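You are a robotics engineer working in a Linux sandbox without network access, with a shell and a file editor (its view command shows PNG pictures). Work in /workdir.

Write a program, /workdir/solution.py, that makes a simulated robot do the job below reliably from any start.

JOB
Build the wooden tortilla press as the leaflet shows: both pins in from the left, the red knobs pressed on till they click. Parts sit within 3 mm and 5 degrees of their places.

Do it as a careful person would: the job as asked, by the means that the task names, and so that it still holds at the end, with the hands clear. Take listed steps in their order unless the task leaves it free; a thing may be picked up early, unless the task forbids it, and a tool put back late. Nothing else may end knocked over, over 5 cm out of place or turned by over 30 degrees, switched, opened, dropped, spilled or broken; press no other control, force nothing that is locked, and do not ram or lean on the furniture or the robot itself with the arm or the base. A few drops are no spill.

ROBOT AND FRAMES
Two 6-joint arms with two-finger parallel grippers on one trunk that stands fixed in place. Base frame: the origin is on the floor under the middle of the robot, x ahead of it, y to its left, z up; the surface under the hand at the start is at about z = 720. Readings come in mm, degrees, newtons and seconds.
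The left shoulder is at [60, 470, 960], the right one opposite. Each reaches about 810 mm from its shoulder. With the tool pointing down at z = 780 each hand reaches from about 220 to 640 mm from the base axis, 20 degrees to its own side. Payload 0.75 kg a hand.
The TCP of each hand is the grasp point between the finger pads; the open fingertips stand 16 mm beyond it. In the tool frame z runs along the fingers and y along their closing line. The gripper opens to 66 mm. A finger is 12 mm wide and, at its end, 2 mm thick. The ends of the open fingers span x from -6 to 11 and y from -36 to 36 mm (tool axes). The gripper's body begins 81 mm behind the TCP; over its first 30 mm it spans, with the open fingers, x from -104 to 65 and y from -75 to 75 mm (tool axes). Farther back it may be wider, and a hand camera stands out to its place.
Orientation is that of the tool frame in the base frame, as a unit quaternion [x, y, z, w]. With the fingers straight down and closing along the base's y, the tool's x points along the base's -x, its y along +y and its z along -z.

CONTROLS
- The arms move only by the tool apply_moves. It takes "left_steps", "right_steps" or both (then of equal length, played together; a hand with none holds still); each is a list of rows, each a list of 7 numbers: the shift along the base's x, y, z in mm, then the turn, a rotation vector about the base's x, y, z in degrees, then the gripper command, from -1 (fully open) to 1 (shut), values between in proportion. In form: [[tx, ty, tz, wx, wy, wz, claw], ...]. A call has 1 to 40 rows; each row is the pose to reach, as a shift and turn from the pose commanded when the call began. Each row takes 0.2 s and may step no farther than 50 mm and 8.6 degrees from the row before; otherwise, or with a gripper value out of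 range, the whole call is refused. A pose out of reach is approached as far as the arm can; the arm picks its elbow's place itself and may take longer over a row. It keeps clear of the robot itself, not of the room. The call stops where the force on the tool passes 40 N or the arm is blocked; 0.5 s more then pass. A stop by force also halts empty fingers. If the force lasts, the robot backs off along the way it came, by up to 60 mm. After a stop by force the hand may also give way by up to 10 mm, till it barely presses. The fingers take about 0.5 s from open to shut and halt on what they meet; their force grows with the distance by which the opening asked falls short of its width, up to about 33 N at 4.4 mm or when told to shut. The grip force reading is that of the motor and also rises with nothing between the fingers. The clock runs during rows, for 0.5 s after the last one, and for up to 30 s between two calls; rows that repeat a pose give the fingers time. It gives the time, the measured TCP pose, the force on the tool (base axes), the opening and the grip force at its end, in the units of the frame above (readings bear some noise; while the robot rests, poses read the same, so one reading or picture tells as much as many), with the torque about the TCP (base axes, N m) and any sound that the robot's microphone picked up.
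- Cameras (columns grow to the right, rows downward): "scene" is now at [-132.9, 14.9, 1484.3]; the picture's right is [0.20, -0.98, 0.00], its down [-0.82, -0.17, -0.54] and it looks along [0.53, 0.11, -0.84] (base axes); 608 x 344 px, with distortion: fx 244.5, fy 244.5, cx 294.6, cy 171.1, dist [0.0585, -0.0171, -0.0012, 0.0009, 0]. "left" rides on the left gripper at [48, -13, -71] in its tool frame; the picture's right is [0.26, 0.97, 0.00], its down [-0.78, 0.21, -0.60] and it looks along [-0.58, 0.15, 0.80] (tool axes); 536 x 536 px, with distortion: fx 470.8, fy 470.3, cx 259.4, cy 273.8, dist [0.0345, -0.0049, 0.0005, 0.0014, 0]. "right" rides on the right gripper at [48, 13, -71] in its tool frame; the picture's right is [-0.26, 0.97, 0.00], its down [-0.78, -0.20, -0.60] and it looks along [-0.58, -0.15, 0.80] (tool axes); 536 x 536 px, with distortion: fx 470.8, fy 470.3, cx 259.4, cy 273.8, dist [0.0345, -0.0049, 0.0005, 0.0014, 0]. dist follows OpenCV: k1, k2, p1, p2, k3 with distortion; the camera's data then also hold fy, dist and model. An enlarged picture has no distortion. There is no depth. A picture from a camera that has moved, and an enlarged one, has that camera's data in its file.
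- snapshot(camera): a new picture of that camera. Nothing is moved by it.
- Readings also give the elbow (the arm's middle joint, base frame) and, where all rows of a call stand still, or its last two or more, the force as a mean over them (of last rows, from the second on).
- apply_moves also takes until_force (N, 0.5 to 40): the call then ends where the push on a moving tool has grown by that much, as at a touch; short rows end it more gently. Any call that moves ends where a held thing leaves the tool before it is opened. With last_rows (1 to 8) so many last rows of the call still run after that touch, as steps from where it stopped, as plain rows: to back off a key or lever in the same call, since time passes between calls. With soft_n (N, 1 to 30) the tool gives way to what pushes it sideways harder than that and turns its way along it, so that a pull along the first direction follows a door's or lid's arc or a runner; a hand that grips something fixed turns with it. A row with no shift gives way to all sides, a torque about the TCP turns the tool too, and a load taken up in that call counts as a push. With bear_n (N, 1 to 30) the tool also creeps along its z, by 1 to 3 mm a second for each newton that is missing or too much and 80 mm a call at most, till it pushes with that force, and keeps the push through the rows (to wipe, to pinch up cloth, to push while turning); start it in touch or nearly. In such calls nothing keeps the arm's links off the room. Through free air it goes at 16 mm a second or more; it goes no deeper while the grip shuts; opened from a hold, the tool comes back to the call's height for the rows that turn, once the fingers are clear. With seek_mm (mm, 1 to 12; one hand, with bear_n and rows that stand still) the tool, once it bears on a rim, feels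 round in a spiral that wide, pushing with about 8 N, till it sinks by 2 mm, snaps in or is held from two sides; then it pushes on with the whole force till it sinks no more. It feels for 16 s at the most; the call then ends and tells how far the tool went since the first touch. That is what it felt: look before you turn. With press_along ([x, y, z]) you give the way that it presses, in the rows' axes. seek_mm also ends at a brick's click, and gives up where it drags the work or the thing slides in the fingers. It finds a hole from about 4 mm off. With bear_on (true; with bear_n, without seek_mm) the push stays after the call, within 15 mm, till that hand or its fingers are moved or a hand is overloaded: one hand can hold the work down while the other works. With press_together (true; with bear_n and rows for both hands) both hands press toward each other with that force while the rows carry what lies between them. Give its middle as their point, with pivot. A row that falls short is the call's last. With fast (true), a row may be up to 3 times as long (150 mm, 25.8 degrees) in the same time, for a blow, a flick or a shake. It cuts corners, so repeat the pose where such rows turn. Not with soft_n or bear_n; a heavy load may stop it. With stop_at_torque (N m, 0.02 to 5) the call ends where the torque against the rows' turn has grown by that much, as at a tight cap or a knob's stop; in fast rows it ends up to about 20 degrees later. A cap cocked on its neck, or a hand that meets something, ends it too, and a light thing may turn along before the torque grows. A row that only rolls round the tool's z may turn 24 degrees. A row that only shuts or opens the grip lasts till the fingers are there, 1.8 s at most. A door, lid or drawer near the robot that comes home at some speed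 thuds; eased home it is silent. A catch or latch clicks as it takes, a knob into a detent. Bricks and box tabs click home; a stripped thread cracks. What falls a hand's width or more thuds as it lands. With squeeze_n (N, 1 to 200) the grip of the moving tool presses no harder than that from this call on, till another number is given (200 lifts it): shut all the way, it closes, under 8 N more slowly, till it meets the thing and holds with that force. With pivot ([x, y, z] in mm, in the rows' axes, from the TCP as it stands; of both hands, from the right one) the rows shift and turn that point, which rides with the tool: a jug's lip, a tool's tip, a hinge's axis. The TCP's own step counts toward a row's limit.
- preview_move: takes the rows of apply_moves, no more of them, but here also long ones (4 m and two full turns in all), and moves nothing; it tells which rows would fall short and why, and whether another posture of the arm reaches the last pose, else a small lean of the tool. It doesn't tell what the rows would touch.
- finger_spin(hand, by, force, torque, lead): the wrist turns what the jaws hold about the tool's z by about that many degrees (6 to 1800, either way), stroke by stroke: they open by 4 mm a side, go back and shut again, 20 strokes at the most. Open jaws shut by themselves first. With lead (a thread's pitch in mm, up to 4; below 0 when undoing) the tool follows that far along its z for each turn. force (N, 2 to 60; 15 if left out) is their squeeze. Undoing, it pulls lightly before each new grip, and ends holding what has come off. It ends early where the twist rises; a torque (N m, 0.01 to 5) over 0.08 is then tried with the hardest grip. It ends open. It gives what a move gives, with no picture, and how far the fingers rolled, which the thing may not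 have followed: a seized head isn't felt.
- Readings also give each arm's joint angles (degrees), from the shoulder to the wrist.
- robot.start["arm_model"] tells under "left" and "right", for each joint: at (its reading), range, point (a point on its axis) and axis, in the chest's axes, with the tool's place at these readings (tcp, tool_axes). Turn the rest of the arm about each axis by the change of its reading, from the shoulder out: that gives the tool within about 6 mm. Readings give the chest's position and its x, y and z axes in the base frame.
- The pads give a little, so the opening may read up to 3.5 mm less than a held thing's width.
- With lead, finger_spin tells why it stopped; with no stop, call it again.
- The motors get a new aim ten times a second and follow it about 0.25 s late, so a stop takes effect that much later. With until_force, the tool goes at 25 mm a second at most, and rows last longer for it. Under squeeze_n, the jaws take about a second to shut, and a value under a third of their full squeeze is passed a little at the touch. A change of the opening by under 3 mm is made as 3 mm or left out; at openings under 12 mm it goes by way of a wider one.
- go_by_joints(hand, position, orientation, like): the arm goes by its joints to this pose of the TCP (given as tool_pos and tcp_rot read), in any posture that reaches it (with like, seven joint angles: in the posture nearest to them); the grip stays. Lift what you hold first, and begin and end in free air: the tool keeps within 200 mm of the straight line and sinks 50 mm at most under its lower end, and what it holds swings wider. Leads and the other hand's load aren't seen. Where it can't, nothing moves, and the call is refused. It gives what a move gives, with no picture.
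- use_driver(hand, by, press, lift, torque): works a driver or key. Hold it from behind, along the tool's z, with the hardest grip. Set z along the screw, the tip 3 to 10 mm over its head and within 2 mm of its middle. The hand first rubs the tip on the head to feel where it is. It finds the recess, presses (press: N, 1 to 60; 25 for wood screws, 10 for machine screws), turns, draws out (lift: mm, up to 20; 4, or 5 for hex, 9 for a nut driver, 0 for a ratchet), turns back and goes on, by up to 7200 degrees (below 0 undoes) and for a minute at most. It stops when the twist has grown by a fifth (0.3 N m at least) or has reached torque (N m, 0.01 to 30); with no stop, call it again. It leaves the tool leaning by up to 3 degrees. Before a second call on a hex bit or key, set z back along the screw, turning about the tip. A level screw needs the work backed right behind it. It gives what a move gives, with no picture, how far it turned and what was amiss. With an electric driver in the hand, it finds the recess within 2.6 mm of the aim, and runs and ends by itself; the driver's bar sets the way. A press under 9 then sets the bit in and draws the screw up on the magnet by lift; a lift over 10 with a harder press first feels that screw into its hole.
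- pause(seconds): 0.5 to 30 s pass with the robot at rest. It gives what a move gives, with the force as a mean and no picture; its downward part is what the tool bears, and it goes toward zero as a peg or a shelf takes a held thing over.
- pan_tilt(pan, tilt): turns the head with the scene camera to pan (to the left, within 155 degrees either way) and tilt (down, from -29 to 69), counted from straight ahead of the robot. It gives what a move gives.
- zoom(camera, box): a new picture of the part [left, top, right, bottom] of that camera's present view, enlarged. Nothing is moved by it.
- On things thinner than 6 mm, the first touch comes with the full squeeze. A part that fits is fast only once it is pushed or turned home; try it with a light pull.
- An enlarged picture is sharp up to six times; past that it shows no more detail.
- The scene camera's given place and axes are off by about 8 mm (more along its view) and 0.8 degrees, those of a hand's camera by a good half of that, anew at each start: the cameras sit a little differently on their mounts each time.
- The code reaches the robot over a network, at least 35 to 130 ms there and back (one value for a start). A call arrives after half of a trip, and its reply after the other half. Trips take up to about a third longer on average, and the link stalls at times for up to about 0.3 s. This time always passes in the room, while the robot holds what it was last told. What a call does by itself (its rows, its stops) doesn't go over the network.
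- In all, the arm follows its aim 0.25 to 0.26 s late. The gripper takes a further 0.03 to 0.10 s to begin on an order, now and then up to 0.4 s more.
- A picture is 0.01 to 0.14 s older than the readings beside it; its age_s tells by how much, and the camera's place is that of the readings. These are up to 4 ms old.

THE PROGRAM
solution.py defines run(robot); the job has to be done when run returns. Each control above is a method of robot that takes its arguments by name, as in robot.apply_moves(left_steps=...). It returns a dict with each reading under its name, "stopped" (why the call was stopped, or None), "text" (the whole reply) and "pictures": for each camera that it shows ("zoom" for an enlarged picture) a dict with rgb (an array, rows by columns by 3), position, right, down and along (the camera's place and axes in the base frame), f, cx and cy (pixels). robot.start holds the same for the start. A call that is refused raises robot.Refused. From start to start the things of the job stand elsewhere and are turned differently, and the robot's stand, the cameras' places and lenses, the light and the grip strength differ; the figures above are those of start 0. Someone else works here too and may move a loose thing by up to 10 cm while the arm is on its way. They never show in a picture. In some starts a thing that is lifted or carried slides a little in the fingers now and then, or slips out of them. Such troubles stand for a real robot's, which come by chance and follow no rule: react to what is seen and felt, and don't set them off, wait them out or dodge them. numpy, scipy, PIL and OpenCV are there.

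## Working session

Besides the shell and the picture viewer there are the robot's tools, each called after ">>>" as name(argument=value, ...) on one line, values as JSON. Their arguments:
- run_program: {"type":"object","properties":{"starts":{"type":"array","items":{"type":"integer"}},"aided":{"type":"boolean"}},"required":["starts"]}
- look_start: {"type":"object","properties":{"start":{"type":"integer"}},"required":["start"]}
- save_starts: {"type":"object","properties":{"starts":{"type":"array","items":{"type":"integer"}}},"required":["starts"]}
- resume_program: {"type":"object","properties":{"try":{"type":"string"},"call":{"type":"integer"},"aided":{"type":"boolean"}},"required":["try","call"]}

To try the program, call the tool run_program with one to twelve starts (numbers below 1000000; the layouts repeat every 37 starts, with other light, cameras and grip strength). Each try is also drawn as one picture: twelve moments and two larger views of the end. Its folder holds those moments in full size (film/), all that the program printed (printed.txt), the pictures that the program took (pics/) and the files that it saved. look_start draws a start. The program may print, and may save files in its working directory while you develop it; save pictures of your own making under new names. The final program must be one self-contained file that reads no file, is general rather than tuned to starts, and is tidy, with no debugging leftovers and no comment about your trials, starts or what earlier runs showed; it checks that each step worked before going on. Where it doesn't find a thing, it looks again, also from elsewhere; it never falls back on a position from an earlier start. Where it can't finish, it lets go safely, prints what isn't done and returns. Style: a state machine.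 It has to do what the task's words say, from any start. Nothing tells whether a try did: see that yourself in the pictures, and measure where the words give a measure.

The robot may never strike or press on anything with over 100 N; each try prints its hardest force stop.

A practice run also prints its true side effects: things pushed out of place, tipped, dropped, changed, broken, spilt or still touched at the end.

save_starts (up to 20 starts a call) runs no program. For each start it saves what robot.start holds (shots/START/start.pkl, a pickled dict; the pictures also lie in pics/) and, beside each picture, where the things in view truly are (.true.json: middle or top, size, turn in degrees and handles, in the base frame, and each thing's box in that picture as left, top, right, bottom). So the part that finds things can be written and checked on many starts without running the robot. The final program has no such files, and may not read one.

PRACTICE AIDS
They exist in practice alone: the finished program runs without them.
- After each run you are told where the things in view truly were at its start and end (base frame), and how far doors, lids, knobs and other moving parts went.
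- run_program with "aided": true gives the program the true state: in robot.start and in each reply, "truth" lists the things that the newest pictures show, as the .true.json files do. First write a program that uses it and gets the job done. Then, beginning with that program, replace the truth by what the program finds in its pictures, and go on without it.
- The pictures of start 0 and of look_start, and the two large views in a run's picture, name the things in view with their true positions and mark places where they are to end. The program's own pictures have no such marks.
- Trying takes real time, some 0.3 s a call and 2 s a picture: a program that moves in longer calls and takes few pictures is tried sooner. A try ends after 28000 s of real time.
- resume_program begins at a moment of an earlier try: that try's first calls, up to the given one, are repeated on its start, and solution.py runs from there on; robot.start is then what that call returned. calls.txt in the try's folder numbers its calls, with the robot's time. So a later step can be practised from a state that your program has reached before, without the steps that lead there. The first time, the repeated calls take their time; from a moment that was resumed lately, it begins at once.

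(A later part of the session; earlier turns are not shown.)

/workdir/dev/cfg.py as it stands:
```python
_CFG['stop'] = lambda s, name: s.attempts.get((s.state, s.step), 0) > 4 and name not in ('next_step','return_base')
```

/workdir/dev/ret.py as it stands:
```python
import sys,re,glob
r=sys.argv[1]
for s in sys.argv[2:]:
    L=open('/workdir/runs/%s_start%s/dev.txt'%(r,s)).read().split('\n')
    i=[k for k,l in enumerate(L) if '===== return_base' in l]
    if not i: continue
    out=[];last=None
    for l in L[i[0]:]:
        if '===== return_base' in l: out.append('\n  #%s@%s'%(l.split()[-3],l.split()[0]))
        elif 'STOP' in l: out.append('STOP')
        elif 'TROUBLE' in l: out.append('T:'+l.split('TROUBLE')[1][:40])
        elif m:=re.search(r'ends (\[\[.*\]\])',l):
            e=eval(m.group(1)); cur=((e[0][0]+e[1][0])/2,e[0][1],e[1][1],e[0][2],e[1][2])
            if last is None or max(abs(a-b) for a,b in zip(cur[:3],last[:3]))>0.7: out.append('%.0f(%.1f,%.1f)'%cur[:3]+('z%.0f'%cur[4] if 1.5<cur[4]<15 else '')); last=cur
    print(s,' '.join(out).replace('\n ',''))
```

```bash
cd /workdir; cat src/g_grasps.py; cat src/z_dev.py
```

```text
# ------------------------------------------------------------------------------------------------ planning grasps

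# Where a part can be pinched: the closing axis, the width, the point between the pads, and how poor a hold that is.
GRIPS = {"block": [(X, 32, (0, 0, 28), 0), (Y, 22, (0, 0, 28), 0.5), (Z, 58, (0, 0, 15), 3)],
         "post": [(X, 32, (0, 0, 52), 0), (Y, 30, (0, 0, 48), 0.3)],
         "lid": [(Y, 40, (-11, 0, 29), 0)],
         "bar": [(Y, 32, (0, 0, 0), 0), (Y, 32, (22, 0, 0), 1.5), (Z, 14, (0, 0, 0), 1)],
         "lever": [(Y, 24, (0, 0, 0), 0), (Z, 24, (0, 0, 0), 1)],
         "pin": [(X, 22, (0, 8, 0), 0), (X, 10, (0, -25, 0), 2)],
         "knob": [(X, 22, (0, -10, 0), 0), (Y, 19, (0, -9.5, 0), 2)]}
# A loose part may be met a little askew, so that the jaws turn it as they shut: the tool's turn, and its cost.
SKEWS = [(0 * Z, 0), *((sign * turn, cost) for turn, cost in ((15 * Z, 2.5), (30 * Z, 6), (10 * X, 4)) for sign in (1, -1))]
LIFTS = [40 * Z, 18 * Z]


class Grasp:
    """The tool's pose in a part's axes, the width between the pads, and how poor a hold it is."""

    def __init__(self, T, width, cost=0.0, family=None):
        self.pose, self.width, self.cost, self.family = T, width, cost, family


@functools.cache
def grasps(kind):
    found, seen = [], set()
    for (across, width, point, cost), sign, angle in itertools.product(GRIPS[kind], (1, -1), range(0, 360, 15)):
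        T, along = pose(point), carry(pose(turn=angle * across), np.roll(across, 1))
        T[:3, :3] = np.c_[np.cross(sign * across, along), sign * across, along]
        family = min(tuple((S @ T).round(2).ravel()) for S in SYMMETRIES[kind])
        if family not in seen:
            seen.add(family)
            found += [Grasp(T @ pose(depth * Z - FINGERTIP), width, cost + (11 - depth) / 5, family) for depth in (11, 8, 5.5, 3.5, 1.5)]
    return found


def standoff(kind, T):
    """How far the tool, at the pose T in a part's axes, has to draw back for the fingers to be well clear of the part."""
    points = carry(inv(T), SHAPES[kind].skin)
    return max(35.0, FINGERTIP[2] + 12 - points[np.abs(points[:, 0] - FINGERTIP[0]) < 20, 2].min(initial=0))


class Stance(NamedTuple):
    """An arm at a part: the part's pose, the tool's pose, and how wide the jaws can open there."""
    cost: float
    arm: Arm
    grasp: Grasp
    part: np.ndarray
    tool: np.ndarray
    opening: float

    @property
    def price(self):
        return self.cost + self.grasp.cost


class Planner:
    """Finds grasps that suit a part both where it lies and where it has to go."""

    def __init__(self, rig, bench, part):
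        self.bench, self.part, self.kind = bench, part, part.kind
        self.clutter = rig.clutter([part, *(arm.tool for arm in rig.arms)])
        self.itself = Cluster([(part.kind, np.eye(4))])

    @staticmethod
    def effort(arm, T, offsets):
        lean = np.arccos(np.clip(-T[2, 2], -1, 1)) / DEGREE
        if lean > 72 or (strain := arm.strain(T)) == np.inf:
            return np.inf
        return (strain + arm.strain(shifted(T, offsets[0]))) / 2 + (lean / 50) ** 2

    def stance(self, arm, grasp, T, offsets, skews=SKEWS[:1], least=1.8):
        """The best way to have the part at the pose T, or at one that looks the same, and to carry it by the offsets."""
        options, best = [], None
        for S, (turn, penalty) in itertools.product(SYMMETRIES[self.kind], skews):
            askew = grasp.pose @ pose(10 * Z, turn) @ pose(-10 * Z)
            options.append((penalty + self.effort(arm, T @ S @ askew, offsets), T @ S, askew))
        for cost, part, askew in sorted(options, key=lambda option: option[0])[:8]:
            tool, back = part @ askew, standoff(self.kind, askew)
            if cost >= (best.cost if best else np.inf) or arm.strain(tool @ pose(-back * Z)) == np.inf:
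                continue
            for play in (14, 8) if np.allclose(askew, grasp.pose) else (30, 20):
                opening = min(grasp.width + play, WIDE_OPEN)
                opened, shut = empty_hand(arm.name, opening), empty_hand(arm.name, grasp.width)
                checks = [(self.clutter, opened, tool), (self.itself, opened, askew),
                          *((self.clutter, opened, tool @ pose(-share * back * Z)) for share in (0.4, 1)),
                          *((self.clutter, shut, shifted(tool, offset)) for offset in (0 * Z, *offsets))]
                room = 30.0
                for cluster, hand, where in checks:
                    room = min(room, cluster.clearance(hand, where)) if room >= least else room
                total = cost + 0.6 * max(6 - room, 0) + 2 * max(2 - room, 0)
                if room >= least and total < (best.cost if best else np.inf):
                    best = Stance(total, arm, grasp, part, tool, opening)
        return best

    def stances(self, arms, T, offsets, skews=SKEWS[:1], least=1.8):
        found = (self.stance(arm, grasp, T, offsets, skews, least) for arm in arms for grasp in grasps(self.kind))
        return {(stance.arm, stance.grasp): stance for stance in found if stance}

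    @staticmethod
    def blindness(stance, nose, way):
        """How badly the hand's camera sees the part's nose go in."""
        camera = stance.tool @ stance.arm.camera.local
        sight = unit(carry(stance.part, nose) - camera[:3, 3])
        return 2 * max(abs(sight @ way) - 0.6, 0) + 4 * (sight @ camera[:3, 2] < 0.87)

    def direct(self, picks, places, nose, way):
        """The cost and the stance at the pick of the best grasp that serves at both ends."""
        options = [(pick.price + places[key].cost + self.blindness(places[key], nose, way), pick)
                   for key, pick in picks.items() if key in places]
        return min(options, key=lambda option: option[0], default=(np.inf, None))

    def rests(self):
        """Poses in which the part could wait for another grasp, where it came from or on the table, and how poor each is."""
        board, rolls = self.bench.board, self.kind in ("pin", "knob")
        for T in (board.pose @ pose(place) for place in STOCK[self.kind] if self.kind not in ("block", "post")):
            if not self.bench.overlaps(self.part, T):
                yield T, 0.0
        for (x, y), up in itertools.product(((350, 190), (350, -190), (340, 330), (340, -330)), UPWARD[self.kind]):
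            for T in resting_poses(self.kind, up, 30):
                penalty = carry(T, SHAPES[self.kind].middle)[2] / 20 + (4 if rolls and up[2] else 0)
                T = shifted(T, (x, y + board.at[1], board.at[2] - BOARD_THICKNESS))
                if self.clutter.clearance(self.itself, shifted(T, 12 * Z)) > 10:
                    yield T, penalty

    def staged(self, picks, places):
        """The best way by a rest on the table: its cost, the stance at the pick and the stance at the rest."""
        def families(stances):
            found = {}
            for stance in sorted(stances, key=lambda stance: stance.price):
                found.setdefault((stance.arm, stance.grasp.family), []).append(stance)
            return list(found.values())[:24]

        def legs(groups, T):
            variants = [T @ S for S in SYMMETRIES[self.kind][::max(1, len(SYMMETRIES[self.kind]) // 8)]]
            efforts = [min(self.effort(group[0].arm, V @ group[0].grasp.pose, LIFTS) for V in variants) for group in groups]
            return sorted(((group[0].price + effort, group) for group, effort in zip(groups, efforts)), key=lambda leg: leg[0])

        def checked(options, T):
            for stance in (stance for cost, group in options[:8] if cost < np.inf for stance in group):
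                if rest := self.stance(stance.arm, stance.grasp, T, LIFTS):
                    return stance.price + rest.cost, stance, rest
            return np.inf, None, None

        picks, places, best = families(picks), families(places), (np.inf, None, None)
        options = []
        for T, penalty in self.rests():
            if picks and (first := legs(picks, T))[0][0] < np.inf:
                second = legs(places, T)
                options.append((penalty + first[0][0] + (second[0][0] if places else 0), penalty, T, first, second))
        for least, penalty, T, first, second in sorted(options, key=lambda option: option[0]):
            if least >= best[0]:
                break
            cost, pick, rest = checked(first, T)
            cost += penalty + (checked(second, T)[0] if places else 0)
            best = min(best, (cost, pick, rest), key=lambda option: option[0])
        return best


def touching(rig, arm, body, point, way, ahead=0 * X, keep_off=()):
    """A tool pose in which the shut fingers touch a body near a point, ready to push along `way` and to go on by `ahead`."""
    hand, target = empty_hand(arm.name, 0), Cluster([(body.kind, body.pose)])
    tools, options, best = [arm.tool for arm in rig.arms], [], (np.inf, None)
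    clutter, fixed = rig.clutter(tools, keep_off, body), rig.clutter([*tools, body])
    for heading, lean, roll in itertools.product(range(0, 360, 15), (10, 14, 18, 24, 32, 45, 58), range(0, 360, 15)):
        rotation = pointing(heading, lean, roll)
        T = shifted(rotation, point - carry(rotation, FINGERTIP))
        if (square := rotation[:3, 2] @ way) > -0.13 and (strain := arm.strain(T)) < np.inf:
            options.append(((strain + arm.strain(shifted(T, ahead))) / 2 + 4 * (1 - square), T))
    for cost, T in sorted(options, key=lambda option: option[0]):
        if cost >= best[0]:
            break
        back = 0.0
        while back < 15 and (gap := target.clearance(hand, shifted(T, -back * way))) < -0.2:
            back -= gap
        T = shifted(T, -back * way)
        room = min([clutter.clearance(hand, T), *(fixed.clearance(hand, shifted(T, ahead * k / 5)) for k in range(1, 6) if ahead.any())])
        if back < 15 and room > 0.5 and clutter.clearance(hand, shifted(T, -6 * way)) > -1:
            best = min(best, (cost + back / 4 + 0.6 * max(8 - room, 0), T), key=lambda option: option[0])
    if best[1] is None:
        raise Trouble(f"the {arm.name} fingers cannot get at the {body.kind}")
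    return best[1]

# ---- development harness (not part of the final program)
import json as _json, pickle as _pickle, sys as _sys, types as _types, time as _time, os as _os
np.set_printoptions(precision=1, suppress=True, linewidth=170)
_DEV = dict(n=0, looks=0, log=None, t=0.0, job=None, truth=None, cpu=_time.process_time())

def _say(*a):
    if _DEV.get('out') is None: _DEV['out'] = open('dev.txt', 'w')
    print('%4d %5.0f' % (_DEV['n'], _DEV['t']), *a, file=_DEV['out'], flush=True)

def _register():
    m = _types.ModuleType('sol'); m.__dict__.update(globals()); _sys.modules['sol'] = m
    for k, v in list(globals().items()):
        if isinstance(v, type) and v.__module__ in (globals().get('__name__'), 'builtins') and k[0].isupper(): v.__module__ = 'sol'

Rig.__getstate__ = lambda s: {k: v for k, v in s.__dict__.items() if k != 'robot'}
View.__getstate__ = lambda s: {k: v for k, v in s.__dict__.items() if k not in ('maps', 'tone', 'rgb')} | {'png': cv2.imencode('.png', s.rgb)[1]}
def _setview(s, d):
    s.__dict__.update(d); s.rgb = cv2.imdecode(d['png'], 1); s.maps = {}
    s.tone = cv2.GaussianBlur(np.sqrt(s.rgb.astype(np.float32) / 255 + 0.02), (0, 0), 0.7)
View.__setstate__ = _setview
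def _dump(name, what):
    _os.makedirs('st', exist_ok=True)
    with open('st/%s.pkl' % name, 'wb') as f: _pickle.dump(what, f)

_call = Rig.call
def _logged_call(s, name, **k):
    before = {a.name: a.q.tolist() for a in s.arms}
    r = _call(s, name, **k)
    _DEV['n'] += 1; _DEV['t'] = r.get('t', _DEV['t'])
    if r.get('truth'): _DEV['truth'] = r['truth']
    if _DEV['log'] is None: _DEV['log'] = open('log.jsonl', 'w')
    d = {a: b for a, b in r.items() if a not in ('pictures', 'text', 'arm_model', 'truth')}
    d.update(n=_DEV['n'], name=name, args=k if name != 'apply_moves' else {a: (len(b) if a.endswith('steps') else b) for a, b in k.items()}, before=before,
             arms={a.name: dict(q=a.q, cmd=getattr(a, 'command', None), sense=a.sense, lead=a.lead, aim=a.aim, true=a.pose, held=a.held.kind if a.held else None) for a in s.arms})
    _DEV['log'].write(_json.dumps(d, default=lambda x: x.tolist()) + '\n'); _DEV['log'].flush()
    if r['stopped']: _say('STOP', r['stopped'][:150])
    for line in r['text'].split('\n'):
        if any(w in line.lower() for w in ('sound', 'heard', 'click', 'thud')): _say('SOUND', line[:150])
    return r
Rig.call = _logged_call

def _overlay(b, v, bodies):
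    im = v.rgb.copy()
    for body, ch in b.visible(v, bodies).items():
        for u in b.samples(v, body, ch)[1]:
            cv2.circle(im, (int(round(u[0] * 16)), int(round(u[1] * 16))), 11, (0, 255, 255) if body.kind in ('finger', 'knob', 'bar', 'block', 'post') else (0, 0, 255), -1, cv2.LINE_AA, 4)
    return im

def _montage(name, ims):
    _os.makedirs('ov', exist_ok=True)
    h = max(i.shape[0] for i in ims)
    cv2.imwrite('ov/%s.jpg' % name, np.hstack([np.pad(i, ((0, h - i.shape[0]), (0, 0), (0, 0))) for i in ims])[:, :, ::-1], [cv2.IMWRITE_JPEG_QUALITY, 92])

_look = Rig.look
def _logged_look(s, views, bodies, *a, **k):
    _DEV['looks'] += 1; tag = '%04d_%03d' % (_DEV['n'], _DEV['looks'])
    _dump('look' + tag, (_DEV['job'], views, bodies, a, k, _DEV['truth']))
    before = {arm: arm.pose for arm in s.arms}; t = _time.process_time()
    r = _look(s, views, bodies, *a, **k)
    _say('look', tag, ' '.join('%s %.2f' % (b.kind, x) for b, x in r.items()), '|', ' '.join('%s %.1f/%.1f' % (arm.name[0], *apart(T, arm.pose)) for arm, T in before.items()), 'cpu %.1f' % (_time.process_time() - t))
    _montage(tag, [_overlay(s.belief, v, [b for b in bodies if b.known]) for v in views])
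    return r
Rig.look = _logged_look
```

```bash
cd /workdir; cp -r src /workdir/dev/src_033; ls runs/033_start45 runs/033_start53; cat dev/ret.py; python3 dev/ret.py 033 45 | head -90
```

```text
runs/033_start45:
ov
st

runs/033_start53:
ov
stcat: dev/ret.py: No such file or directory
python3.13: can't open file '/workdir/dev/ret.py': [Errno 2] No such file or directory
```

```bash
cd /workdir; ls -la . dev src | head -150; ls runs/033_start45/st | wc -l; ls runs/033_start45/ov | wc -l; ls runs/032_start49; df -h /workdir /tmp
```

```text
.:
total 9976
drwxr-xr-x  9 agent agent    4096 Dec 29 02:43 .
drwxr-xr-x 22 root  root     4096 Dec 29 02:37 ..
drwxr-xr-x  2 agent agent    4096 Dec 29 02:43 __pycache__
drwxr-xr-x  3 agent agent    4096 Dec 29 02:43 dev
-rw-r--r--  1 agent agent 1523928 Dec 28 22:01 m.png
-rw-r--r--  1 agent agent 3377865 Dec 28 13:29 m0.png
-rw-r--r--  1 agent agent  555515 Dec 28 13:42 m1.png
-rw-r--r--  1 agent agent 2014035 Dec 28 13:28 m2.png
-rw-r--r--  1 agent agent 2529152 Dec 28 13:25 m3.png
-rw-r--r--  1 agent agent     655 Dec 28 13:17 mont.py
drwxr-xr-x  2 agent agent    4096 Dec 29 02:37 pics
drwxr-xr-x 89 agent agent    4096 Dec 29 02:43 runs
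drwxr-xr-x 22 agent agent    4096 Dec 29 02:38 shots
-rw-r--r--  1 agent agent  143628 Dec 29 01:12 solution.py
drwxr-xr-x  2 agent agent    4096 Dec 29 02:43 src
drwxr-xr-x  3 agent agent    4096 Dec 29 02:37 start0
-rw-r--r--  1 agent agent    1096 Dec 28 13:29 t1.py
-rw-r--r--  1 agent agent    1515 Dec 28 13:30 t2.py
-rw-r--r--  1 agent agent    1736 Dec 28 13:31 t3.py
-rw-r--r--  1 agent agent    1059 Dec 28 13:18 tab.py

dev:
total 316
drwxr-xr-x 3 agent agent 4096 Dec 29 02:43 .
drwxr-xr-x 9 agent agent 4096 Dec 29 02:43 ..
-rw-r--r-- 1 agent agent  887 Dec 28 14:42 a1.py
-rw-r--r-- 1 agent agent  551 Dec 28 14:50 a2.py
-rw-r--r-- 1 agent agent 5060 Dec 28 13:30 ba.py
-rwxr-xr-x 1 agent agent  189 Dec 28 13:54 build.sh
-rw-r--r-- 1 agent agent  116 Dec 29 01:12 cfg.py
-rw-r--r-- 1 agent agent  520 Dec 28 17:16 crops.py
-rw-r--r-- 1 agent agent 7676 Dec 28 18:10 e1.py
-rw-r--r-- 1 agent agent 6058 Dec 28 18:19 e2.py
-rw-r--r-- 1 agent agent 6656 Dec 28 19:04 e3.py
-rw-r--r-- 1 agent agent  596 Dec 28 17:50 e4.py
-rw-r--r-- 1 agent agent  314 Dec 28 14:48 ed.py
-rw-r--r-- 1 agent agent 2423 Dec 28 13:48 f1.py
-rw-r--r-- 1 agent agent 2281 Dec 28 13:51 f2.pkl
-rw-r--r-- 1 agent agent 3478 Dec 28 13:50 f2.py
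-rw-r--r-- 1 agent agent 2193 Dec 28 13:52 f3.pkl
-rw-r--r-- 1 agent agent 3428 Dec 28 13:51 f3.py
-rw-r--r-- 1 agent agent 1445 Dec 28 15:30 fake.py
-rw-r--r-- 1 agent agent 1524 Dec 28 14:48 fnd.py
-rwxr-xr-x 1 agent agent  196 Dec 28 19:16 fresh.sh
-rw-r--r-- 1 agent agent  793 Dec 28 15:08 k1.py
-rw-r--r-- 1 agent agent 1884 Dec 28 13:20 kin.py
-rw-r--r-- 1 agent agent  630 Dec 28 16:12 lg.py
-rw-r--r-- 1 agent agent 3119 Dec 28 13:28 meas.py
-rw-r--r-- 1 agent agent 2664 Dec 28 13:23 mv.py
-rw-r--r-- 1 agent agent 2852 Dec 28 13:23 off.py
-rw-r--r-- 1 agent agent  586 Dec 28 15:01 p1.py
-rw-r--r-- 1 agent agent  779 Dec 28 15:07 p2.py
-rw-r--r-- 1 agent agent 1381 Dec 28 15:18 pl1.py
-rw-r--r-- 1 agent agent  817 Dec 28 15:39 pl2.py
-rw-r--r-- 1 agent agent  401 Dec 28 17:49 pl3.py
-rw-r--r-- 1 agent agent  740 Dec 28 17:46 pl4.py
-rw-r--r-- 1 agent agent  636 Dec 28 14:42 plot.py
-rw-r--r-- 1 agent agent  913 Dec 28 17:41 q1.py
-rw-r--r-- 1 agent agent  927 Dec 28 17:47 q2.py
-rw-r--r-- 1 agent agent  973 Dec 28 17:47 q3.py
-rw-r--r-- 1 agent agent  497 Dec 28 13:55 relook.py
-rwxr-xr-x 1 agent agent  495 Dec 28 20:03 res.sh
-rw-r--r-- 1 agent agent 1472 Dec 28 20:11 rp.py
-rwxr-xr-x 1 agent agent  468 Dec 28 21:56 s.sh
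-rw-r--r-- 1 agent agent  524 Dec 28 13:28 s12.py
-rw-r--r-- 1 agent agent 1490 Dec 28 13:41 s13.py
-rw-r--r-- 1 agent agent 4848 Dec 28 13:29 shape.py
-rwxr-xr-x 1 agent agent  319 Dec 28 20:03 show.sh
-rw-r--r-- 1 agent agent 1679 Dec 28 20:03 sol.py
drwxr-xr-x 2 agent agent 4096 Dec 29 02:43 src_033
-rw-r--r-- 1 agent agent  336 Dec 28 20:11 t10.py
-rw-r--r-- 1 agent agent  903 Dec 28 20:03 t_bar.py
-rw-r--r-- 1 agent agent 1320 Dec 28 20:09 t_col.py
-rw-r--r-- 1 agent agent 1448 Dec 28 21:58 t_conv.py
-rw-r--r-- 1 agent agent 1602 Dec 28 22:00 t_conv2.py
-rw-r--r-- 1 agent agent  957 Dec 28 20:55 t_cred.py
-rw-r--r-- 1 agent agent 2622 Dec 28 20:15 t_find.py
-rw-r--r-- 1 agent agent  597 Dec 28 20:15 t_find2.py
-rw-r--r-- 1 agent agent  874 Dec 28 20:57 t_hand.py
-rw-r--r-- 1 agent agent  827 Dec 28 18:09 t_inn.py
-rw-r--r-- 1 agent agent  554 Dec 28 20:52 t_lift.py
-rw-r--r-- 1 agent agent 1518 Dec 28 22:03 t_lp.py
-rw-r--r-- 1 agent agent  700 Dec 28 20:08 t_mount.py
-rw-r--r-- 1 agent agent  193 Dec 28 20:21 t_p2.py
-rw-r--r-- 1 agent agent  852 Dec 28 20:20 t_pick.py
-rw-r--r-- 1 agent agent 1218 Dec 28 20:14 t_pin.py
-rw-r--r-- 1 agent agent 1158 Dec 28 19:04 t_ret.py
-rw-r--r-- 1 agent agent 1086 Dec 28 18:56 t_ret2.py
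-rw-r--r-- 1 agent agent  754 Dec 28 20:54 t_sh.py
-rw-r--r-- 1 agent agent 1036 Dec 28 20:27 t_watch.py
-rw-r--r-- 1 agent agent 2036 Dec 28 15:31 tc.py
-rw-r--r-- 1 agent agent 1233 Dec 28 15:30 tc2.py
-rw-r--r-- 1 agent agent 2516 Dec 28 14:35 x1.py
-rw-r--r-- 1 agent agent  917 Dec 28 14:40 x2.py
-rw-r--r-- 1 agent agent 2500 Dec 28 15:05 x3.py
-rw-r--r-- 1 agent agent 4406 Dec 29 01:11 x4.py

src:
total 164
drwxr-xr-x 2 agent agent  4096 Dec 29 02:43 .
drwxr-xr-x 9 agent agent  4096 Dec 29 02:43 ..
-rw-r--r-- 1 agent agent  5023 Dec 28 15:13 a_geometry.py
-rw-r--r-- 1 agent agent 12958 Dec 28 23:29 b_shapes.py
-rw-r--r-- 1 agent agent 18256 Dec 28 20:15 c_vision.py
-rw-r--r-- 1 agent agent  4840 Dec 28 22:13 d_search.py
-rw-r--r-- 1 agent agent 24295 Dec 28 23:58 e_robot.py
-rw-r--r-- 1 agent agent 14443 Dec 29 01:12 f_bench.py
-rw-r--r-- 1 agent agent 10183 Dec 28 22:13 g_grasps.py
-rw-r--r-- 1 agent agent 45451 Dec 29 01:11 h_job.py
-rw-r--r-- 1 agent agent  3657 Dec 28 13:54 z_dev.py
0
0
ov
st
Filesystem      Size  Used Avail Use% Mounted on
/dev/vda        252G  3.5G   78G   5% /
/dev/vda        252G  3.5G   78G   5% /
```

```bash
cd /workdir; for d in runs/*; do echo "$d $(find $d -type f | wc -l) $(ls $d | tr '\n' ' ')"; done | tail -45; du -sh runs; cat dev/sol.py dev/res.sh dev/ed.py; python3 -m py_compile solution.py && echo ok; cat src/[a-y]_*.py src/z_dev.py dev/x4.py dev/cfg.py | diff - solution.py && echo same
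```

```text
runs/029_start11 185 calls.txt dev.txt film.png log.jsonl ov printed.txt solution.py st 
runs/029_start12 216 calls.txt dev.txt film.png log.jsonl ov printed.txt solution.py st 
runs/029_start13 244 calls.txt dev.txt film.png log.jsonl ov printed.txt solution.py st 
runs/029_start18 262 calls.txt dev.txt film.png log.jsonl ov printed.txt solution.py st 
runs/029_start2 130 calls.txt dev.txt film.png log.jsonl ov printed.txt solution.py st 
runs/029_start3 142 calls.txt dev.txt film.png log.jsonl ov printed.txt solution.py st 
runs/029_start5 219 calls.txt dev.txt film.png log.jsonl ov printed.txt solution.py st 
runs/029_start6 312 calls.txt dev.txt film.png log.jsonl ov printed.txt solution.py st 
runs/030_start0 0 ov st 
runs/030_start11 0 ov st 
runs/030_start12 0 ov st 
runs/030_start18 0 ov st 
runs/030_start2 0 ov st 
runs/030_start3 0 ov st 
runs/030_start43 0 ov st 
runs/030_start44 0 ov st 
runs/030_start47 0 ov st 
runs/030_start5 0 ov st 
runs/030_start52 0 ov st 
runs/030_start53 0 ov st 
runs/031_start11 0 ov st 
runs/032_start11 0 ov st 
runs/032_start13 0 ov st 
runs/032_start14 0 ov st 
runs/032_start17 0 ov st 
runs/032_start19 0 ov st 
runs/032_start37 0 ov st 
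runs/032_start39 0 ov st 
runs/032_start41 0 ov st 
runs/032_start42 0 ov st 
runs/032_start49 0 ov st 
runs/032_start8 0 ov st 
runs/032_start9 0 ov st 
runs/033_start15 0 ov st 
runs/033_start3 0 ov st 
runs/033_start44 0 ov st 
runs/033_start45 0 ov st 
runs/033_start47 0 ov st 
runs/033_start51 0 ov st 
runs/033_start53 0 ov st 
runs/033_start56 0 ov st 
runs/033_start76 0 ov st 
runs/033_start78 0 ov st 
runs/033_start79 0 ov st 
runs/033_start86 0 ov st 
2.0G	runs
"loads the sections of the solution as one module"
import glob,sys,json,cv2,pickle,os,time
_src=''.join(open(f).read() for f in sorted(glob.glob('/workdir/src/[a-y]_*.py')))
if '\nclass Job' not in _src: _src+='\nclass Job: pass\n'
_dev=open('/workdir/src/z_dev.py').read();_src+=_dev[:_dev.index('_call = Rig.call')]+_dev[_dev.index('def _overlay'):_dev.index('def _montage')]
open('/tmp/_sol.py','w').write(_src)
exec(compile(_src,'/tmp/_sol.py','exec'),globals())
np.set_printoptions(precision=2,suppress=True,linewidth=170)
overlay=_overlay
def load_pic(f):
    j=json.load(open(f[:-4]+'.json'));im=cv2.imread(f)[:,:,::-1].copy()
    if 'dist' in j: im=cv2.undistort(im,np.array([[j['f'],0,j['cx']],[0,j.get('fy',j['f']),j['cy']],[0,0,1]]),np.array(j['dist'],float),None,np.array([[j['f'],0,j['cx']],[0,j['f'],j['cy']],[0,0,1]]))
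    j['rgb']=im;return j
def save(f,ims,cols=None):
    if not isinstance(ims,list): ims=[ims]
    cols=cols or len(ims);h=max(i.shape[0] for i in ims);w=max(i.shape[1] for i in ims)
    M=np.zeros((h*((len(ims)+cols-1)//cols),w*cols,3),np.uint8)
    for k,i in enumerate(ims): M[k//cols*h:k//cols*h+i.shape[0],k%cols*w:k%cols*w+i.shape[1]]=i
    cv2.imwrite(f,M[:,:,::-1])
def dots(im,uv,c=(0,0,255)):
    for u in uv: cv2.circle(im,(int(round(u[0]*16)),int(round(u[1]*16))),12,c,-1,cv2.LINE_AA,4)
def rundir(n): return glob.glob('/workdir/runs/%03d_%s'%(int(str(n).split('_')[0]),'start'+str(n).split('_')[1] if '_' in str(n) else '*'))[0]
def state(n,tag): return pickle.load(open(sorted(glob.glob(rundir(n)+'/st/*%s.pkl'%tag))[0],'rb'))
def log(n): return [json.loads(l) for l in open(rundir(n)+'/log.jsonl')]
SHAPES['heap']=SHAPES['shirt']
#!/bin/bash
# res.sh RUN CALL_STATE [stop-expression] [fix-body]
cd /workdir; r=$1; [[ $r == *_* ]] && d=$(printf %03d ${r%_*})_start${r#*_} || d=$(printf %03d $r)_*; f=$(ls /workdir/runs/$d/st/state$2*.pkl | head -1); echo $f
cat > dev/cfg.py <<EOT
_CFG['stop'] = lambda s, name: (s.attempts.get((s.state, s.step), 0) > 3 and name not in ('next_step', 'return_base')) or (${3:-False})
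_CFG['resume'] = '$f'
def _fix(job):
    ${4:-pass}
_CFG['fix'] = _fix
EOT
dev/build.sh dev/x4.py dev/cfg.py
def sub(f,a,b):
    f='/workdir/src/'+f;s=open(f).read(); assert s.count(a)==1,(f,a,s.count(a)); open(f,'w').write(s.replace(a,b))
def cut(f,a,b,new):
    f='/workdir/src/'+f;s=open(f).read(); assert s.count(a)==1,(f,a,s.count(a)); i=s.index(a); j=s.index(b,i) if b else len(s); open(f,'w').write(s[:i]+new+s[j:])
ok
same
```

```bash
cd /workdir; for d in runs/0[01]* runs/02[0-8]*; do rm -rf $d/st $d/ov; done; rm -rf runs/st runs/ov m.png m0.png m1.png m2.png m3.png; rm -rf runs/029*/ov; du -sh runs shots .; for d in runs/029*; do echo $d $(tail -1 $d/dev.txt | cut -c1-80) $(cat $d/printed.txt | tail -1| cut -c1-80); done; python3 -c "
from PIL import Image; print(Image.open('runs/029_start2/film.png').size)"
```

```text
985M	runs
68M	shots
2.2M	.
runs/029_start0 487 697 stopped by request mate (hinge pin): the pin is not to be seen in the hand
runs/029_start10 691 1110 stopped by request mate (hinge pin): the pin does not go in
runs/029_start11 422 623 stopped by request mate (hinge pin): the pin is not to be seen in the hand
runs/029_start12 ValueError: cannot convert float NaN to integer
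runs/029_start13 519 796 stopped by request mate (hinge pin): the pin does not go in
runs/029_start18 560 896 stopped by request pick (lever): no grasp suits the lever
runs/029_start2 ValueError: cannot convert float NaN to integer
runs/029_start3 281 395 stopped by request set_aside (lid): there is no place to set the lid down
runs/029_start5 489 741 stopped by request mate (hinge pin): the pin is not to be seen in the hand
runs/029_start6 734 1131 stopped by request mate (hinge pin): the pin is not to be seen in the hand
(1280, 1000)
```

```bash
cd /workdir; cat src/e_robot.py
```

```text
# ------------------------------------------------------------------------------------------------ clearance

MARGINS = {"knuckle": 3, "left": 7, "right": 7, "forearm": 10, "leaflet": 15, "shirt": 10, "platform": 2}


class Cluster:
    """Several posed shapes as one set of points and solids, for measuring clearances. Rough models get a margin."""

    def __init__(self, pieces):
        solids = [np.c_[normals @ T[:3, :3].T, -bounds - MARGINS.get(kind, 0) - normals @ T[:3, :3].T @ T[:3, 3]]
                  for kind, T in pieces for normals, bounds, *_ in SHAPES[kind].solids]
        planes = np.array([np.resize(solid, (max(map(len, solids)), 4)) for solid in solids], np.float32)
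        self.normals, self.offsets = planes[..., :3].transpose(1, 0, 2), planes[..., 3].T[..., None]
        self.points = np.vstack([carry(T, SHAPES[kind].skin) for kind, T in pieces]).astype(np.float32)
        self.margins = np.concatenate([np.full(len(SHAPES[kind].skin), MARGINS.get(kind, 0), np.float32) for kind, _ in pieces])
        self.low, self.high = self.points.min(axis=0) - 45, self.points.max(axis=0) + 45

    def distance(self, other, T):
        points = carry(T, other.points).astype(np.float32)
        close = np.all((points > self.low) & (points < self.high), axis=1)
        if not close.any():
            return 30.0
        points, margins = points[close], other.margins[close]
        middle, half = (points.max(axis=0) + points.min(axis=0)) / 2, np.ptp(points, axis=0) / 2
        near = (self.normals @ middle - np.abs(self.normals) @ half + self.offsets[..., 0]).max(axis=0) < 40
        gaps = (self.normals[:, near] @ points.T + self.offsets[:, near]).max(axis=0) - margins
        return float(gaps.min(initial=30.0))

    def clearance(self, other, T):
        """The gap, up to 30 mm, to another cluster that stands at the pose T."""
        return min(self.distance(other, T), other.distance(self, inv(T)))


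# ------------------------------------------------------------------------------------------------ the robot

class Trouble(Exception):
    """A step has gone wrong in a way that a fresh look and another attempt may mend."""


WANDER = spread(0.8, 0.3)
PARK = {name: shifted(pointing(0, 0), (330, 470 * side, 990)) for name, side in SIDES.items()}


def reported_pose(reply, name):
    T = pose(reply[name + "_tool_pos"])
    T[:3, :3] = Rotation.from_quat(reply[name + "_tcp_rot"]).as_matrix()
    return T


def jaw_poses(gap):
    return [pose(gap / 2 * Y), np.diag([1.0, -1, 1, 1]) @ pose(gap / 2 * Y)]


def hand_pieces(name, gap):
    return [(name, np.eye(4)), *((kind, T) for kind in ("finger", "knuckle") for T in jaw_poses(gap))]


@functools.cache
def empty_hand(name, gap):
    return Cluster(hand_pieces(name, gap))


class Arm:
    """One arm: where it truly is, and the commands that bring its soft, sticky joints to given angles."""

    # For each joint: by how much the command must usually lead it to move it down or up, and its N m for each degree.
    LEAD = np.array([[-0.17, 0.15], [-2.3, -0.2], [-0.65, 0.2], [-0.2, 0.15], [-0.35, 0.15], [-0.15, 0.15]])
    LEAD_RANGE = np.array([[1.0], [2.6], [1.9], [1.6], [1.6], [1.6]])
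    STIFFNESS = np.array([3.25, 3.25, 3.4, 1.2, 1.2, 0.5])

    def __init__(self, name, belief, start):
        self.name, self.side, self.belief = name, SIDES[name], belief
        self.linkage = belief.add(Linkage(self.side), Linkage.SPREAD)
        self.tool = belief.add(Body(name, self.linkage), WANDER)
        mount = inv(reported_pose(start, name)) @ picture_pose(start["pictures"][name])
        self.camera = belief.add(Body(None, self.tool, mount), spread(3.5, 0.35))
        self.sighted = False
        self.fingers = [belief.add(Body("finger", self.tool)) for _ in range(2)]
        for finger in self.fingers:
            belief.add(Body("knuckle", finger))
        self.forearm = belief.add(Body("forearm", self.tool))
        self.linkage.q = np.delete(start[name + "_joint angles"], 2)
        self.aim, self.opening, self.held, self.grasp = reported_pose(start, name), WIDE_OPEN, None, None
        self.lead, self.lead_doubt = self.LEAD.copy(), np.zeros((6, 2, 2))
        self.command, self.sense = self.q, np.zeros(6, int)
        self.unsettle(1.0)
        self.read(start)

    @property
    def q(self):
        return self.linkage.q

    @property
    def pose(self):
        return self.tool.pose

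    def read(self, reply):
        """Takes in new readings. The part of the error that the joints do not explain changes as the hand travels."""
        angles, reported = np.delete(reply[self.name + "_joint angles"], 2), reported_pose(reply, self.name)
        rounded, weights = forward(self.side, angles), np.array([0.6, 0.6, 0.6, 0.7, 0.7, 0.7])
        miss = np.r_[reported[:3, 3] - rounded[:3, 3], turn_of(reported @ inv(rounded))] * weights
        J = jacobian(self.side, angles, reported[:3, 3]) * weights[:, None]
        before, self.linkage.q = self.pose, angles + np.linalg.solve(J.T @ J + np.eye(6), J.T @ miss)
        distance, angle = apart(before, self.pose)
        if distance + angle > 0.5:
            self.belief.fade(self.tool, np.exp(-(distance + 3 * angle + 4) / 500), WANDER)
            self.unsettle((distance + 3 * angle) / 400)
        self.gap, self.force = reply[self.name + "_finger_gap"], np.array(reply[self.name + "_contact_force"])
        for finger, T in zip(self.fingers, jaw_poses(self.gap)):
            finger.local = T
        frames, _, tool = links(self.side, self.q)
        self.forearm.local = inv(tool) @ frames[3]

    def pose_at(self, q):
        return self.linkage.solve(q)[0] @ self.tool.local

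    def joints_for(self, T, like=None, rounds=3):
        """The readings at which the tool truly has the pose T, or None."""
        error = inv(forward(self.side, self.q)) @ self.pose
        for turn in range(rounds):
            q = inverse(self.side, T @ inv(error), like)
            if q is None:
                return None
            if turn < rounds - 1:
                error = inv(forward(self.side, q)) @ self.pose_at(q)
        return q if np.all((q > JOINT_LOW + 2) & (q < JOINT_HIGH - 2)) else None

    def strain(self, T):
        """How awkward a tool pose is: near full stretch, near a straight wrist or near a joint's limit."""
        q = self.joints_for(T, rounds=2) if T[2, 2] < 0 and wrist_reach(self.side, T) < 615 else None
        if q is None or q[2] < 31 or q[4] < 14:
            return np.inf
        margins = np.minimum(q - JOINT_LOW, JOINT_HIGH - q)
        if margins.min() < 4.5:
            return np.inf
        return np.sum(np.clip([(66 - q[2]) / 15, (40 - q[4]) / 15, *(25 - margins) / 12], 0, None) ** 2) + (q[3] / 120) ** 2 + (q[5] / 150) ** 2

    def hand(self):
        """The gripper with its load, in the tool's axes."""
        load = [(self.held.kind, self.held.local)] if self.held else []
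        return Cluster(hand_pieces(self.name, max(self.gap, self.opening)) + load)

    def line(self, *poses, step=12.0):
        """Joint angles, one set a row, along straight lines through the poses."""
        path, here = [self.q], self.pose
        for T in poses:
            distance, angle = apart(here, T)
            count = int(max(distance / step, angle * 4 / step)) + 1
            for k in range(1, count + 1):
                path.append(self.joints_for(blend(here, T, k / count), path[-1]))
                if path[-1] is None:
                    raise Trouble(f"the {self.name} arm cannot reach along its line")
            here = T
        return path[1:]

    def swing(self, start, goal, step=32.0):
        """Joint angles, one set a row, of an even swing that starts and ends gently."""
        probes = [forward(self.side, start + share * (goal - start)) for share in np.linspace(0, 1, 7)]
        pace = max(max(distance / step, angle * 5 / step) for distance, angle in map(apart, probes, probes[1:]))
        count = int(7.5 * pace) + 1
        shares = np.arange(1, count + 1) / count
        return [start + (share - np.sin(2 * np.pi * share) / (9 * np.pi)) * (goal - start) for share in shares]

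    def correction(self, T, nose, slack):
        """A short path that brings `nose`, a point in the tool's axes, to its place at the pose T.

        The wrist's joints move in jerks, so they stay where they are unless they are off by more than `slack`.
        """
        goal = self.joints_for(T, self.q)
        if goal is None:
            raise Trouble(f"a pose is out of the {self.name} arm's reach")
        goal[3:] = np.where(np.abs(goal - self.q)[3:] > slack, goal[3:], self.q[3:])
        for _ in range(2):
            point = carry(self.pose_at(goal), nose)
            J = jacobian(self.side, goal, point)[:3, :3]
            goal[:3] += np.linalg.solve(J, carry(T, nose) - point)
        goal[:3] = np.where(np.abs(goal - self.q)[:3] * length(J.T) > 0.3, goal[:3], self.q[:3])
        count = int(apart(self.pose, self.pose_at(goal))[0] / 4) + 1
        return [self.q + (goal - self.q) * (k + 1) / count for k in range(count)]

    def circling(self, nose, way, radius):
        """A path that takes the nose round its present place, across `way`, in a spiral that widens and narrows again."""
        steer = np.linalg.inv(jacobian(self.side, self.q, carry(self.pose, nose))[:3, :3])
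        across = unit(np.cross(way, X if abs(way[0]) < 0.7 else Y))
        return [self.q + np.r_[steer @ carry(pose(turn=way * 36 * k), across) * radius * min(k / 14, 1, (30 - k) / 5), 0, 0, 0]
                for k in range(1, 31)]

    def commands(self, path, nose=FINGERTIP, force=0 * Z):
        """The commanded poses for a path along which the nose exerts a force.

        A joint that moves is led by its friction, after its slack is taken up.
        """
        commands, last, self.sense = [], self.q, np.zeros(6, int)
        torques = force @ jacobian(self.side, self.q, carry(self.pose, nose))[:3] / DEGREE / 1000
        middle, half = self.lead.mean(axis=1) + torques / self.STIFFNESS, (self.lead[:, 1] - self.lead[:, 0]) / 2
        for q in path:
            self.sense = np.where(np.abs(q - last) > 0.005, np.sign(q - last), self.sense).astype(int)
            if not commands:
                commands.append(last + middle + 0.8 * self.sense * half)
            commands.append(q + middle + self.sense * half)
            last = q
        self.command = commands[-1]
        return [forward(self.side, np.clip(q, JOINT_LOW, JOINT_HIGH)) for q in commands]

    def unsettle(self, share):
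        """The joints' leads change with the posture and the load."""
        self.lead_doubt += np.array([0.06, 0.6, 0.4, 0.08, 0.15, 0.05])[:, None, None] ** 2 * min(share, 1) * [[1, 0.5], [0.5, 1]]

    def learn(self):
        """After a move in free air, each joint that moved has stopped where its lead just fails to move it on."""
        for joint in np.flatnonzero(self.sense):
            way, doubt = int(self.sense[joint] > 0), self.lead_doubt[joint]
            gain = doubt[way] / (doubt[way, way] + (0.08, 0.12, 0.14, 0.25, 0.25, 0.25)[joint] ** 2)
            surprise, most = self.command[joint] - self.q[joint] - self.lead[joint, way], (0.5, 1.5, 1.0, 1.2, 1.2, 1.2)[joint]
            self.lead[joint] += gain * np.clip(surprise, -most, most)
            self.lead[joint].sort()
            doubt -= np.outer(gain, doubt[way])
        self.lead = np.clip(self.lead, self.LEAD - self.LEAD_RANGE, self.LEAD + self.LEAD_RANGE)
        self.unsettle(0.01)

    def rows(self, poses):
        claw = float(np.clip(1 - 2 * self.opening / WIDE_OPEN, -1, 1))
        rows = [[*map(float, T[:3, 3] - self.aim[:3, 3]), *map(float, turn_of(T @ inv(self.aim))), claw] for T in poses]
        self.aim = poses[-1]
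        return rows


class Rig:
    """The robot with its belief about the room: moving, looking, and keeping the two in step."""

    def __init__(self, robot):
        self.robot, self.belief = robot, Belief()
        self.room = Body()
        self.eye = self.belief.add(Body(None, self.room), spread(8, 0.6))
        self.belief.add(Body("platform", self.room))
        self.arms = [Arm(name, self.belief, robot.start) for name in SIDES]
        self.left, self.right = self.arms
        self.lenses = {name: {key: picture[key] for key in ("f", "cx", "cy", "dist")} | {"size": picture["rgb"].shape[1::-1]}
                       for name, picture in robot.start["pictures"].items()}
        self.heard = ""

    def call(self, name, **arguments):
        reply = getattr(self.robot, name)(**arguments)
        if "left_tool_pos" in reply:
            for arm in self.arms:
                arm.read(reply)
        self.heard += reply["text"]
        return reply

    def anchor(self):
        """Makes the commanded poses known ones, which hold the arms where they are."""
        for arm in self.arms:
            q = np.clip(arm.q + arm.lead.mean(axis=1), JOINT_LOW, JOINT_HIGH)
            arm.aim, arm.sense = forward(arm.side, q), np.zeros(6, int)
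            try:
                self.call("go_by_joints", hand=arm.name, position=arm.aim[:3, 3].tolist(), like=np.insert(q, 2, 0).tolist(),
                          orientation=Rotation.from_matrix(arm.aim[:3, :3]).as_quat().tolist())
            except self.robot.Refused:
                arm.aim = forward(arm.side, arm.q)  # A call that was stopped leaves the command about there.

    def send(self, plans):
        """Plays commanded poses, a list for each arm, in rows that keep to the limits. False if they were cut short."""
        count = max(map(len, plans.values()))
        rows, last = {arm: [] for arm in plans}, {arm: arm.aim for arm in plans}
        for k in range(count):
            goal = {arm: poses[min(k, len(poses) - 1)] for arm, poses in plans.items()}
            parts = 1 + int(max(max(distance / 48, angle / 8.3) for distance, angle in (apart(last[arm], goal[arm]) for arm in plans)))
            for arm in plans:
                rows[arm] += [blend(last[arm], goal[arm], (part + 1) / parts) for part in range(parts)]
            last = goal
        for first in range(0, max(map(len, rows.values())), 40):
            reply = self.call("apply_moves", **{arm.name + "_steps": arm.rows(rows[arm][first:first + 40]) for arm in plans})
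            if reply["stopped"] or "out of reach" in reply["text"]:
                self.anchor()
                return False
        return True

    def move(self, paths, pushes=None):
        """Moves arms along their paths of joint angles. `pushes` gives nose and force for those that are in touch."""
        pushes = pushes or {}
        done = self.send({arm: (poses := arm.commands(path, *pushes.get(arm, ()))) + poses[-1:] for arm, path in paths.items()})
        for arm in paths:
            if done and arm not in pushes:
                arm.learn()
        return done

    def grip(self, arm, opening):
        """Opens or shuts the jaws while the arm holds still."""
        arm.opening = opening
        self.move({arm: [arm.q] * 2})

    def follow(self, arm, *poses, step=12.0):
        """Moves the tool through free air along straight lines."""
        if not self.move({arm: arm.line(*poses, step=step)}):
            raise Trouble(f"the {arm.name} hand met something")

    def settle(self, arm, T, nose=FINGERTIP, tolerance=1.0, way=0 * Z, free=True):
        """Brings a point of the tool to its place at the pose T; errors along `way` count less. If not free, it may be in touch."""
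        if apart(arm.pose, T)[0] > 12:
            self.follow(arm, T)
        for turn in range(9 if free else 3):
            miss, slack = carry(T, nose) - carry(arm.pose, nose), (0.3 + 0.3 * tolerance) * (1 + turn / 3)
            path = arm.correction(T, nose, slack)
            if length(miss - 0.7 * (miss @ way) * way) < tolerance * (1 + turn / 8) and np.all(path[-1][3:] == arm.q[3:]):
                break
            if not self.move({arm: path}, None if free else {arm: ()}):
                raise Trouble(f"the {arm.name} hand met something")

    def press(self, goals, first, most, tolerance=0.8):
        """Brings noses to their places against resistance; `goals` gives each arm's pose, nose and way.

        The force added rises from `first` to `most` newtons as needed. Gives the distance that is still lacking.
        """
        forces, behind = dict.fromkeys(goals, first), goals
        while True:
            done = self.move({arm: arm.correction(T, nose, 1.5) for arm, (T, nose, _) in behind.items()},
                             {arm: (nose, forces[arm] * way) for arm, (_, nose, way) in behind.items()})
            lacking = {arm: (carry(T, nose) - carry(arm.pose, nose)) @ way for arm, (T, nose, way) in goals.items()}
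            behind = {arm: goal for arm, goal in goals.items() if lacking[arm] > tolerance}
            if not done or not behind or any(forces[arm] >= most for arm in behind):
                return max(lacking.values())
            for arm in behind:
                forces[arm] = min(most, forces[arm] + np.clip(0.8 * lacking[arm], 1, 4) / len(goals))

    def other(self, arm):
        return self.right if arm is self.left else self.left

    def clutter(self, without, more=(), but=None):
        """The solids, less one and less all that ride on the bodies `without`, and further pairs of kind and pose."""
        return Cluster([*((body.kind, body.pose) for body in self.belief.solids([but]) if not any(map(body.rides_on, without))), *more])

    def route(self, arm, goal):
        """A path to the joint angles `goal` that stays clear of everything, over higher ground if need be."""
        hand, clutter, ends, best = arm.hand(), self.clutter([arm.tool]), (arm.q, goal), (-np.inf, None)
        poses = [arm.pose_at(q) for q in ends]
        room = [clutter.clearance(hand, T) for T in poses]
        for lifts in ((0, 0), (40, 0), (0, 40), (40, 40), (90, 40), (40, 90), (90, 90), (160, 160), (240, 240)):
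            stops = [ends[0], *(self.raised(arm, q, T, lift) for q, T, lift in zip(ends, poses, lifts) if lift), ends[1]]
            path = [q for a, b in zip(stops, stops[1:]) for q in arm.swing(a, b)]
            spare = np.inf
            for a, b in zip([arm.q] + path, path):
                for T in (arm.pose_at((a + b) / 2), arm.pose_at(b)):
                    need = min(20, *(gap + 0.15 * apart(T, end)[0] - 1 for gap, end in zip(room, poses)))
                    spare = min(spare, clutter.clearance(hand, T) - need)
                if spare < min(best[0], 0):
                    break
            if spare >= 0:
                return path
            best = max(best, (spare, path), key=lambda option: option[0])
        if best[0] < -15:
            raise Trouble(f"the {arm.name} hand has no clear way")
        return best[1]

    @staticmethod
    def raised(arm, q, T, lift):
        """The joint angles for a pose higher up, drawn toward the shoulder as far as the reach demands."""
        inward = unit((shoulder(arm.side) - T[:3, 3]) * (1, 1, 0))
        for back in range(0, 200, 10):
            above = shifted(T, lift * Z + back * inward)
            if wrist_reach(arm.side, above) < 590 and (joints := arm.joints_for(above, q, 2)) is not None:
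                return joints
        return q

    def travel(self, arm, T):
        """Takes the tool to a pose by a clear route."""
        goal = arm.joints_for(T)
        if goal is None:
            raise Trouble(f"a pose is out of the {arm.name} arm's reach")
        if not self.move({arm: self.route(arm, goal)}):
            raise Trouble(f"the {arm.name} hand met something on its way")

    def park(self, *arms):
        """Takes hands to their places at the sides. One that is hemmed in tries again when the other has gone."""
        for turn, arm in enumerate([*arms, *arms[:-1]]):
            try:
                if apart(arm.pose, PARK[arm.name])[0] > 40:
                    self.travel(arm, PARK[arm.name])
            except Trouble:
                if turn >= len(arms) - 1:
                    raise

    def turn_head(self, pan, tilt):
        self.call("pan_tilt", pan=pan, tilt=tilt)
        picture = self.call("zoom", camera="scene", box=[0, 0, *self.lenses["scene"]["size"]])["pictures"]["zoom"]
        self.belief.put(self.eye, self.room, picture_pose(picture), spread(8, 0.6))

    def shoot(self, arm=None, at=None, width=np.inf):
        """A view of an arm's camera, or of the head's, enlarged till it is about `width` mm high round a point."""
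        name, camera = (arm.name, arm.camera) if arm else ("scene", self.eye)
        lens = self.lenses[name]
        size = np.array(lens["size"], float)
        box, middle = size, size / 2
        if at is not None:
            local = carry(inv(camera.pose), at)
            box = size * np.clip(width * lens["f"] / local[2] / size[1], 1 / 6, 1)
            slope = local[:2] / local[2]
            middle = slope * (1 + lens["dist"][0] * slope @ slope) * lens["f"] + (lens["cx"], lens["cy"])
            middle = np.clip(middle, box / 2, size - box / 2)
        reply = self.call("zoom", camera=name, box=np.r_[middle - box / 2, middle + box / 2].round(1).tolist())
        view = View(reply["pictures"]["zoom"], camera)
        view.pose = camera.pose
        return view

    def look(self, views, bodies):
        """Updates the belief with the views, and gives the share of its edges that each body showed, with all that ride on it.

        Bodies that are not where they should be are left out of the update; those out of sight are not listed.
        """
        saved, shares = self.belief.save(), {}
        bodies = [body for body in bodies if body.known]
        for _ in range(3):
            found = self.belief.fit(views, bodies) if bodies else {}
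            for body in bodies:
                counts = np.array([result for (_, other), result in found.items() if other.rides_on(body)]).reshape(-1, 2)
                if counts[:, 0].sum() >= 15:
                    shares[body] = float(np.average(counts[:, 1], weights=counts[:, 0]))
            missing = [body for body in bodies if shares.get(body, 1) < 0.25]
            if not missing:
                break
            bodies = [body for body in bodies if body not in missing]
            self.belief.restore(saved)
        return shares

    def fit_camera_mount(self, arm, view):
        """Finds how the camera sits on the hand, from the open fingers in its view."""
        saved = self.belief.save()
        for step in (1.5, 0.7, 0.3):
            search, shifts = Search(self.belief, [view], self.belief.bodies, step), step * grid((-9,) * 3, (9,) * 3, 1)
            merit = sum(search.rate("finger", finger.pose, shifts)[0] for finger in arm.fingers) - (length(shifts) / 40) ** 2
            arm.camera.local = shifted(arm.camera.local, -shifts[merit.argmax()] @ arm.pose[:3, :3])
            view.pose = arm.camera.pose
        found = self.belief.fit([view], arm.fingers, [0])
        if len(found) == 2 and min(share for _, share in found.values()) > 0.6:
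            return True
        self.belief.restore(saved)
        view.pose = arm.camera.pose
        return False

    def vantage(self, arm, at, sight, distance, keep_off=()):
        """A free and easy tool pose from which the camera has a point in the clear part of its view, about along `sight`.

        `keep_off` lists further pairs of kind and pose to stay clear of.
        """
        axis, options = unit(np.array([0, -0.15, 1])), []
        for heading, lean, roll in itertools.product(range(0, 360, 30), (10, 25, 40), range(0, 360, 30)):
            rotation = pointing(heading, lean, roll)
            camera = rotation @ arm.camera.local
            miss = np.arccos(np.clip(camera[:3, :3] @ axis @ unit(np.array(sight, float)), -1, 1)) / DEGREE
            if miss < 40:
                T = shifted(rotation, at - carry(camera, axis * distance))
                options.append((arm.strain(T) + (miss / 12) ** 2 + apart(T, arm.pose)[1] / 90, T))
        hand, clutter = arm.hand(), self.clutter([arm.tool], keep_off)
        for cost, T in sorted(options, key=lambda option: option[0]):
            if cost < np.inf and clutter.clearance(hand, T) > 22:
                return T
        return None
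```

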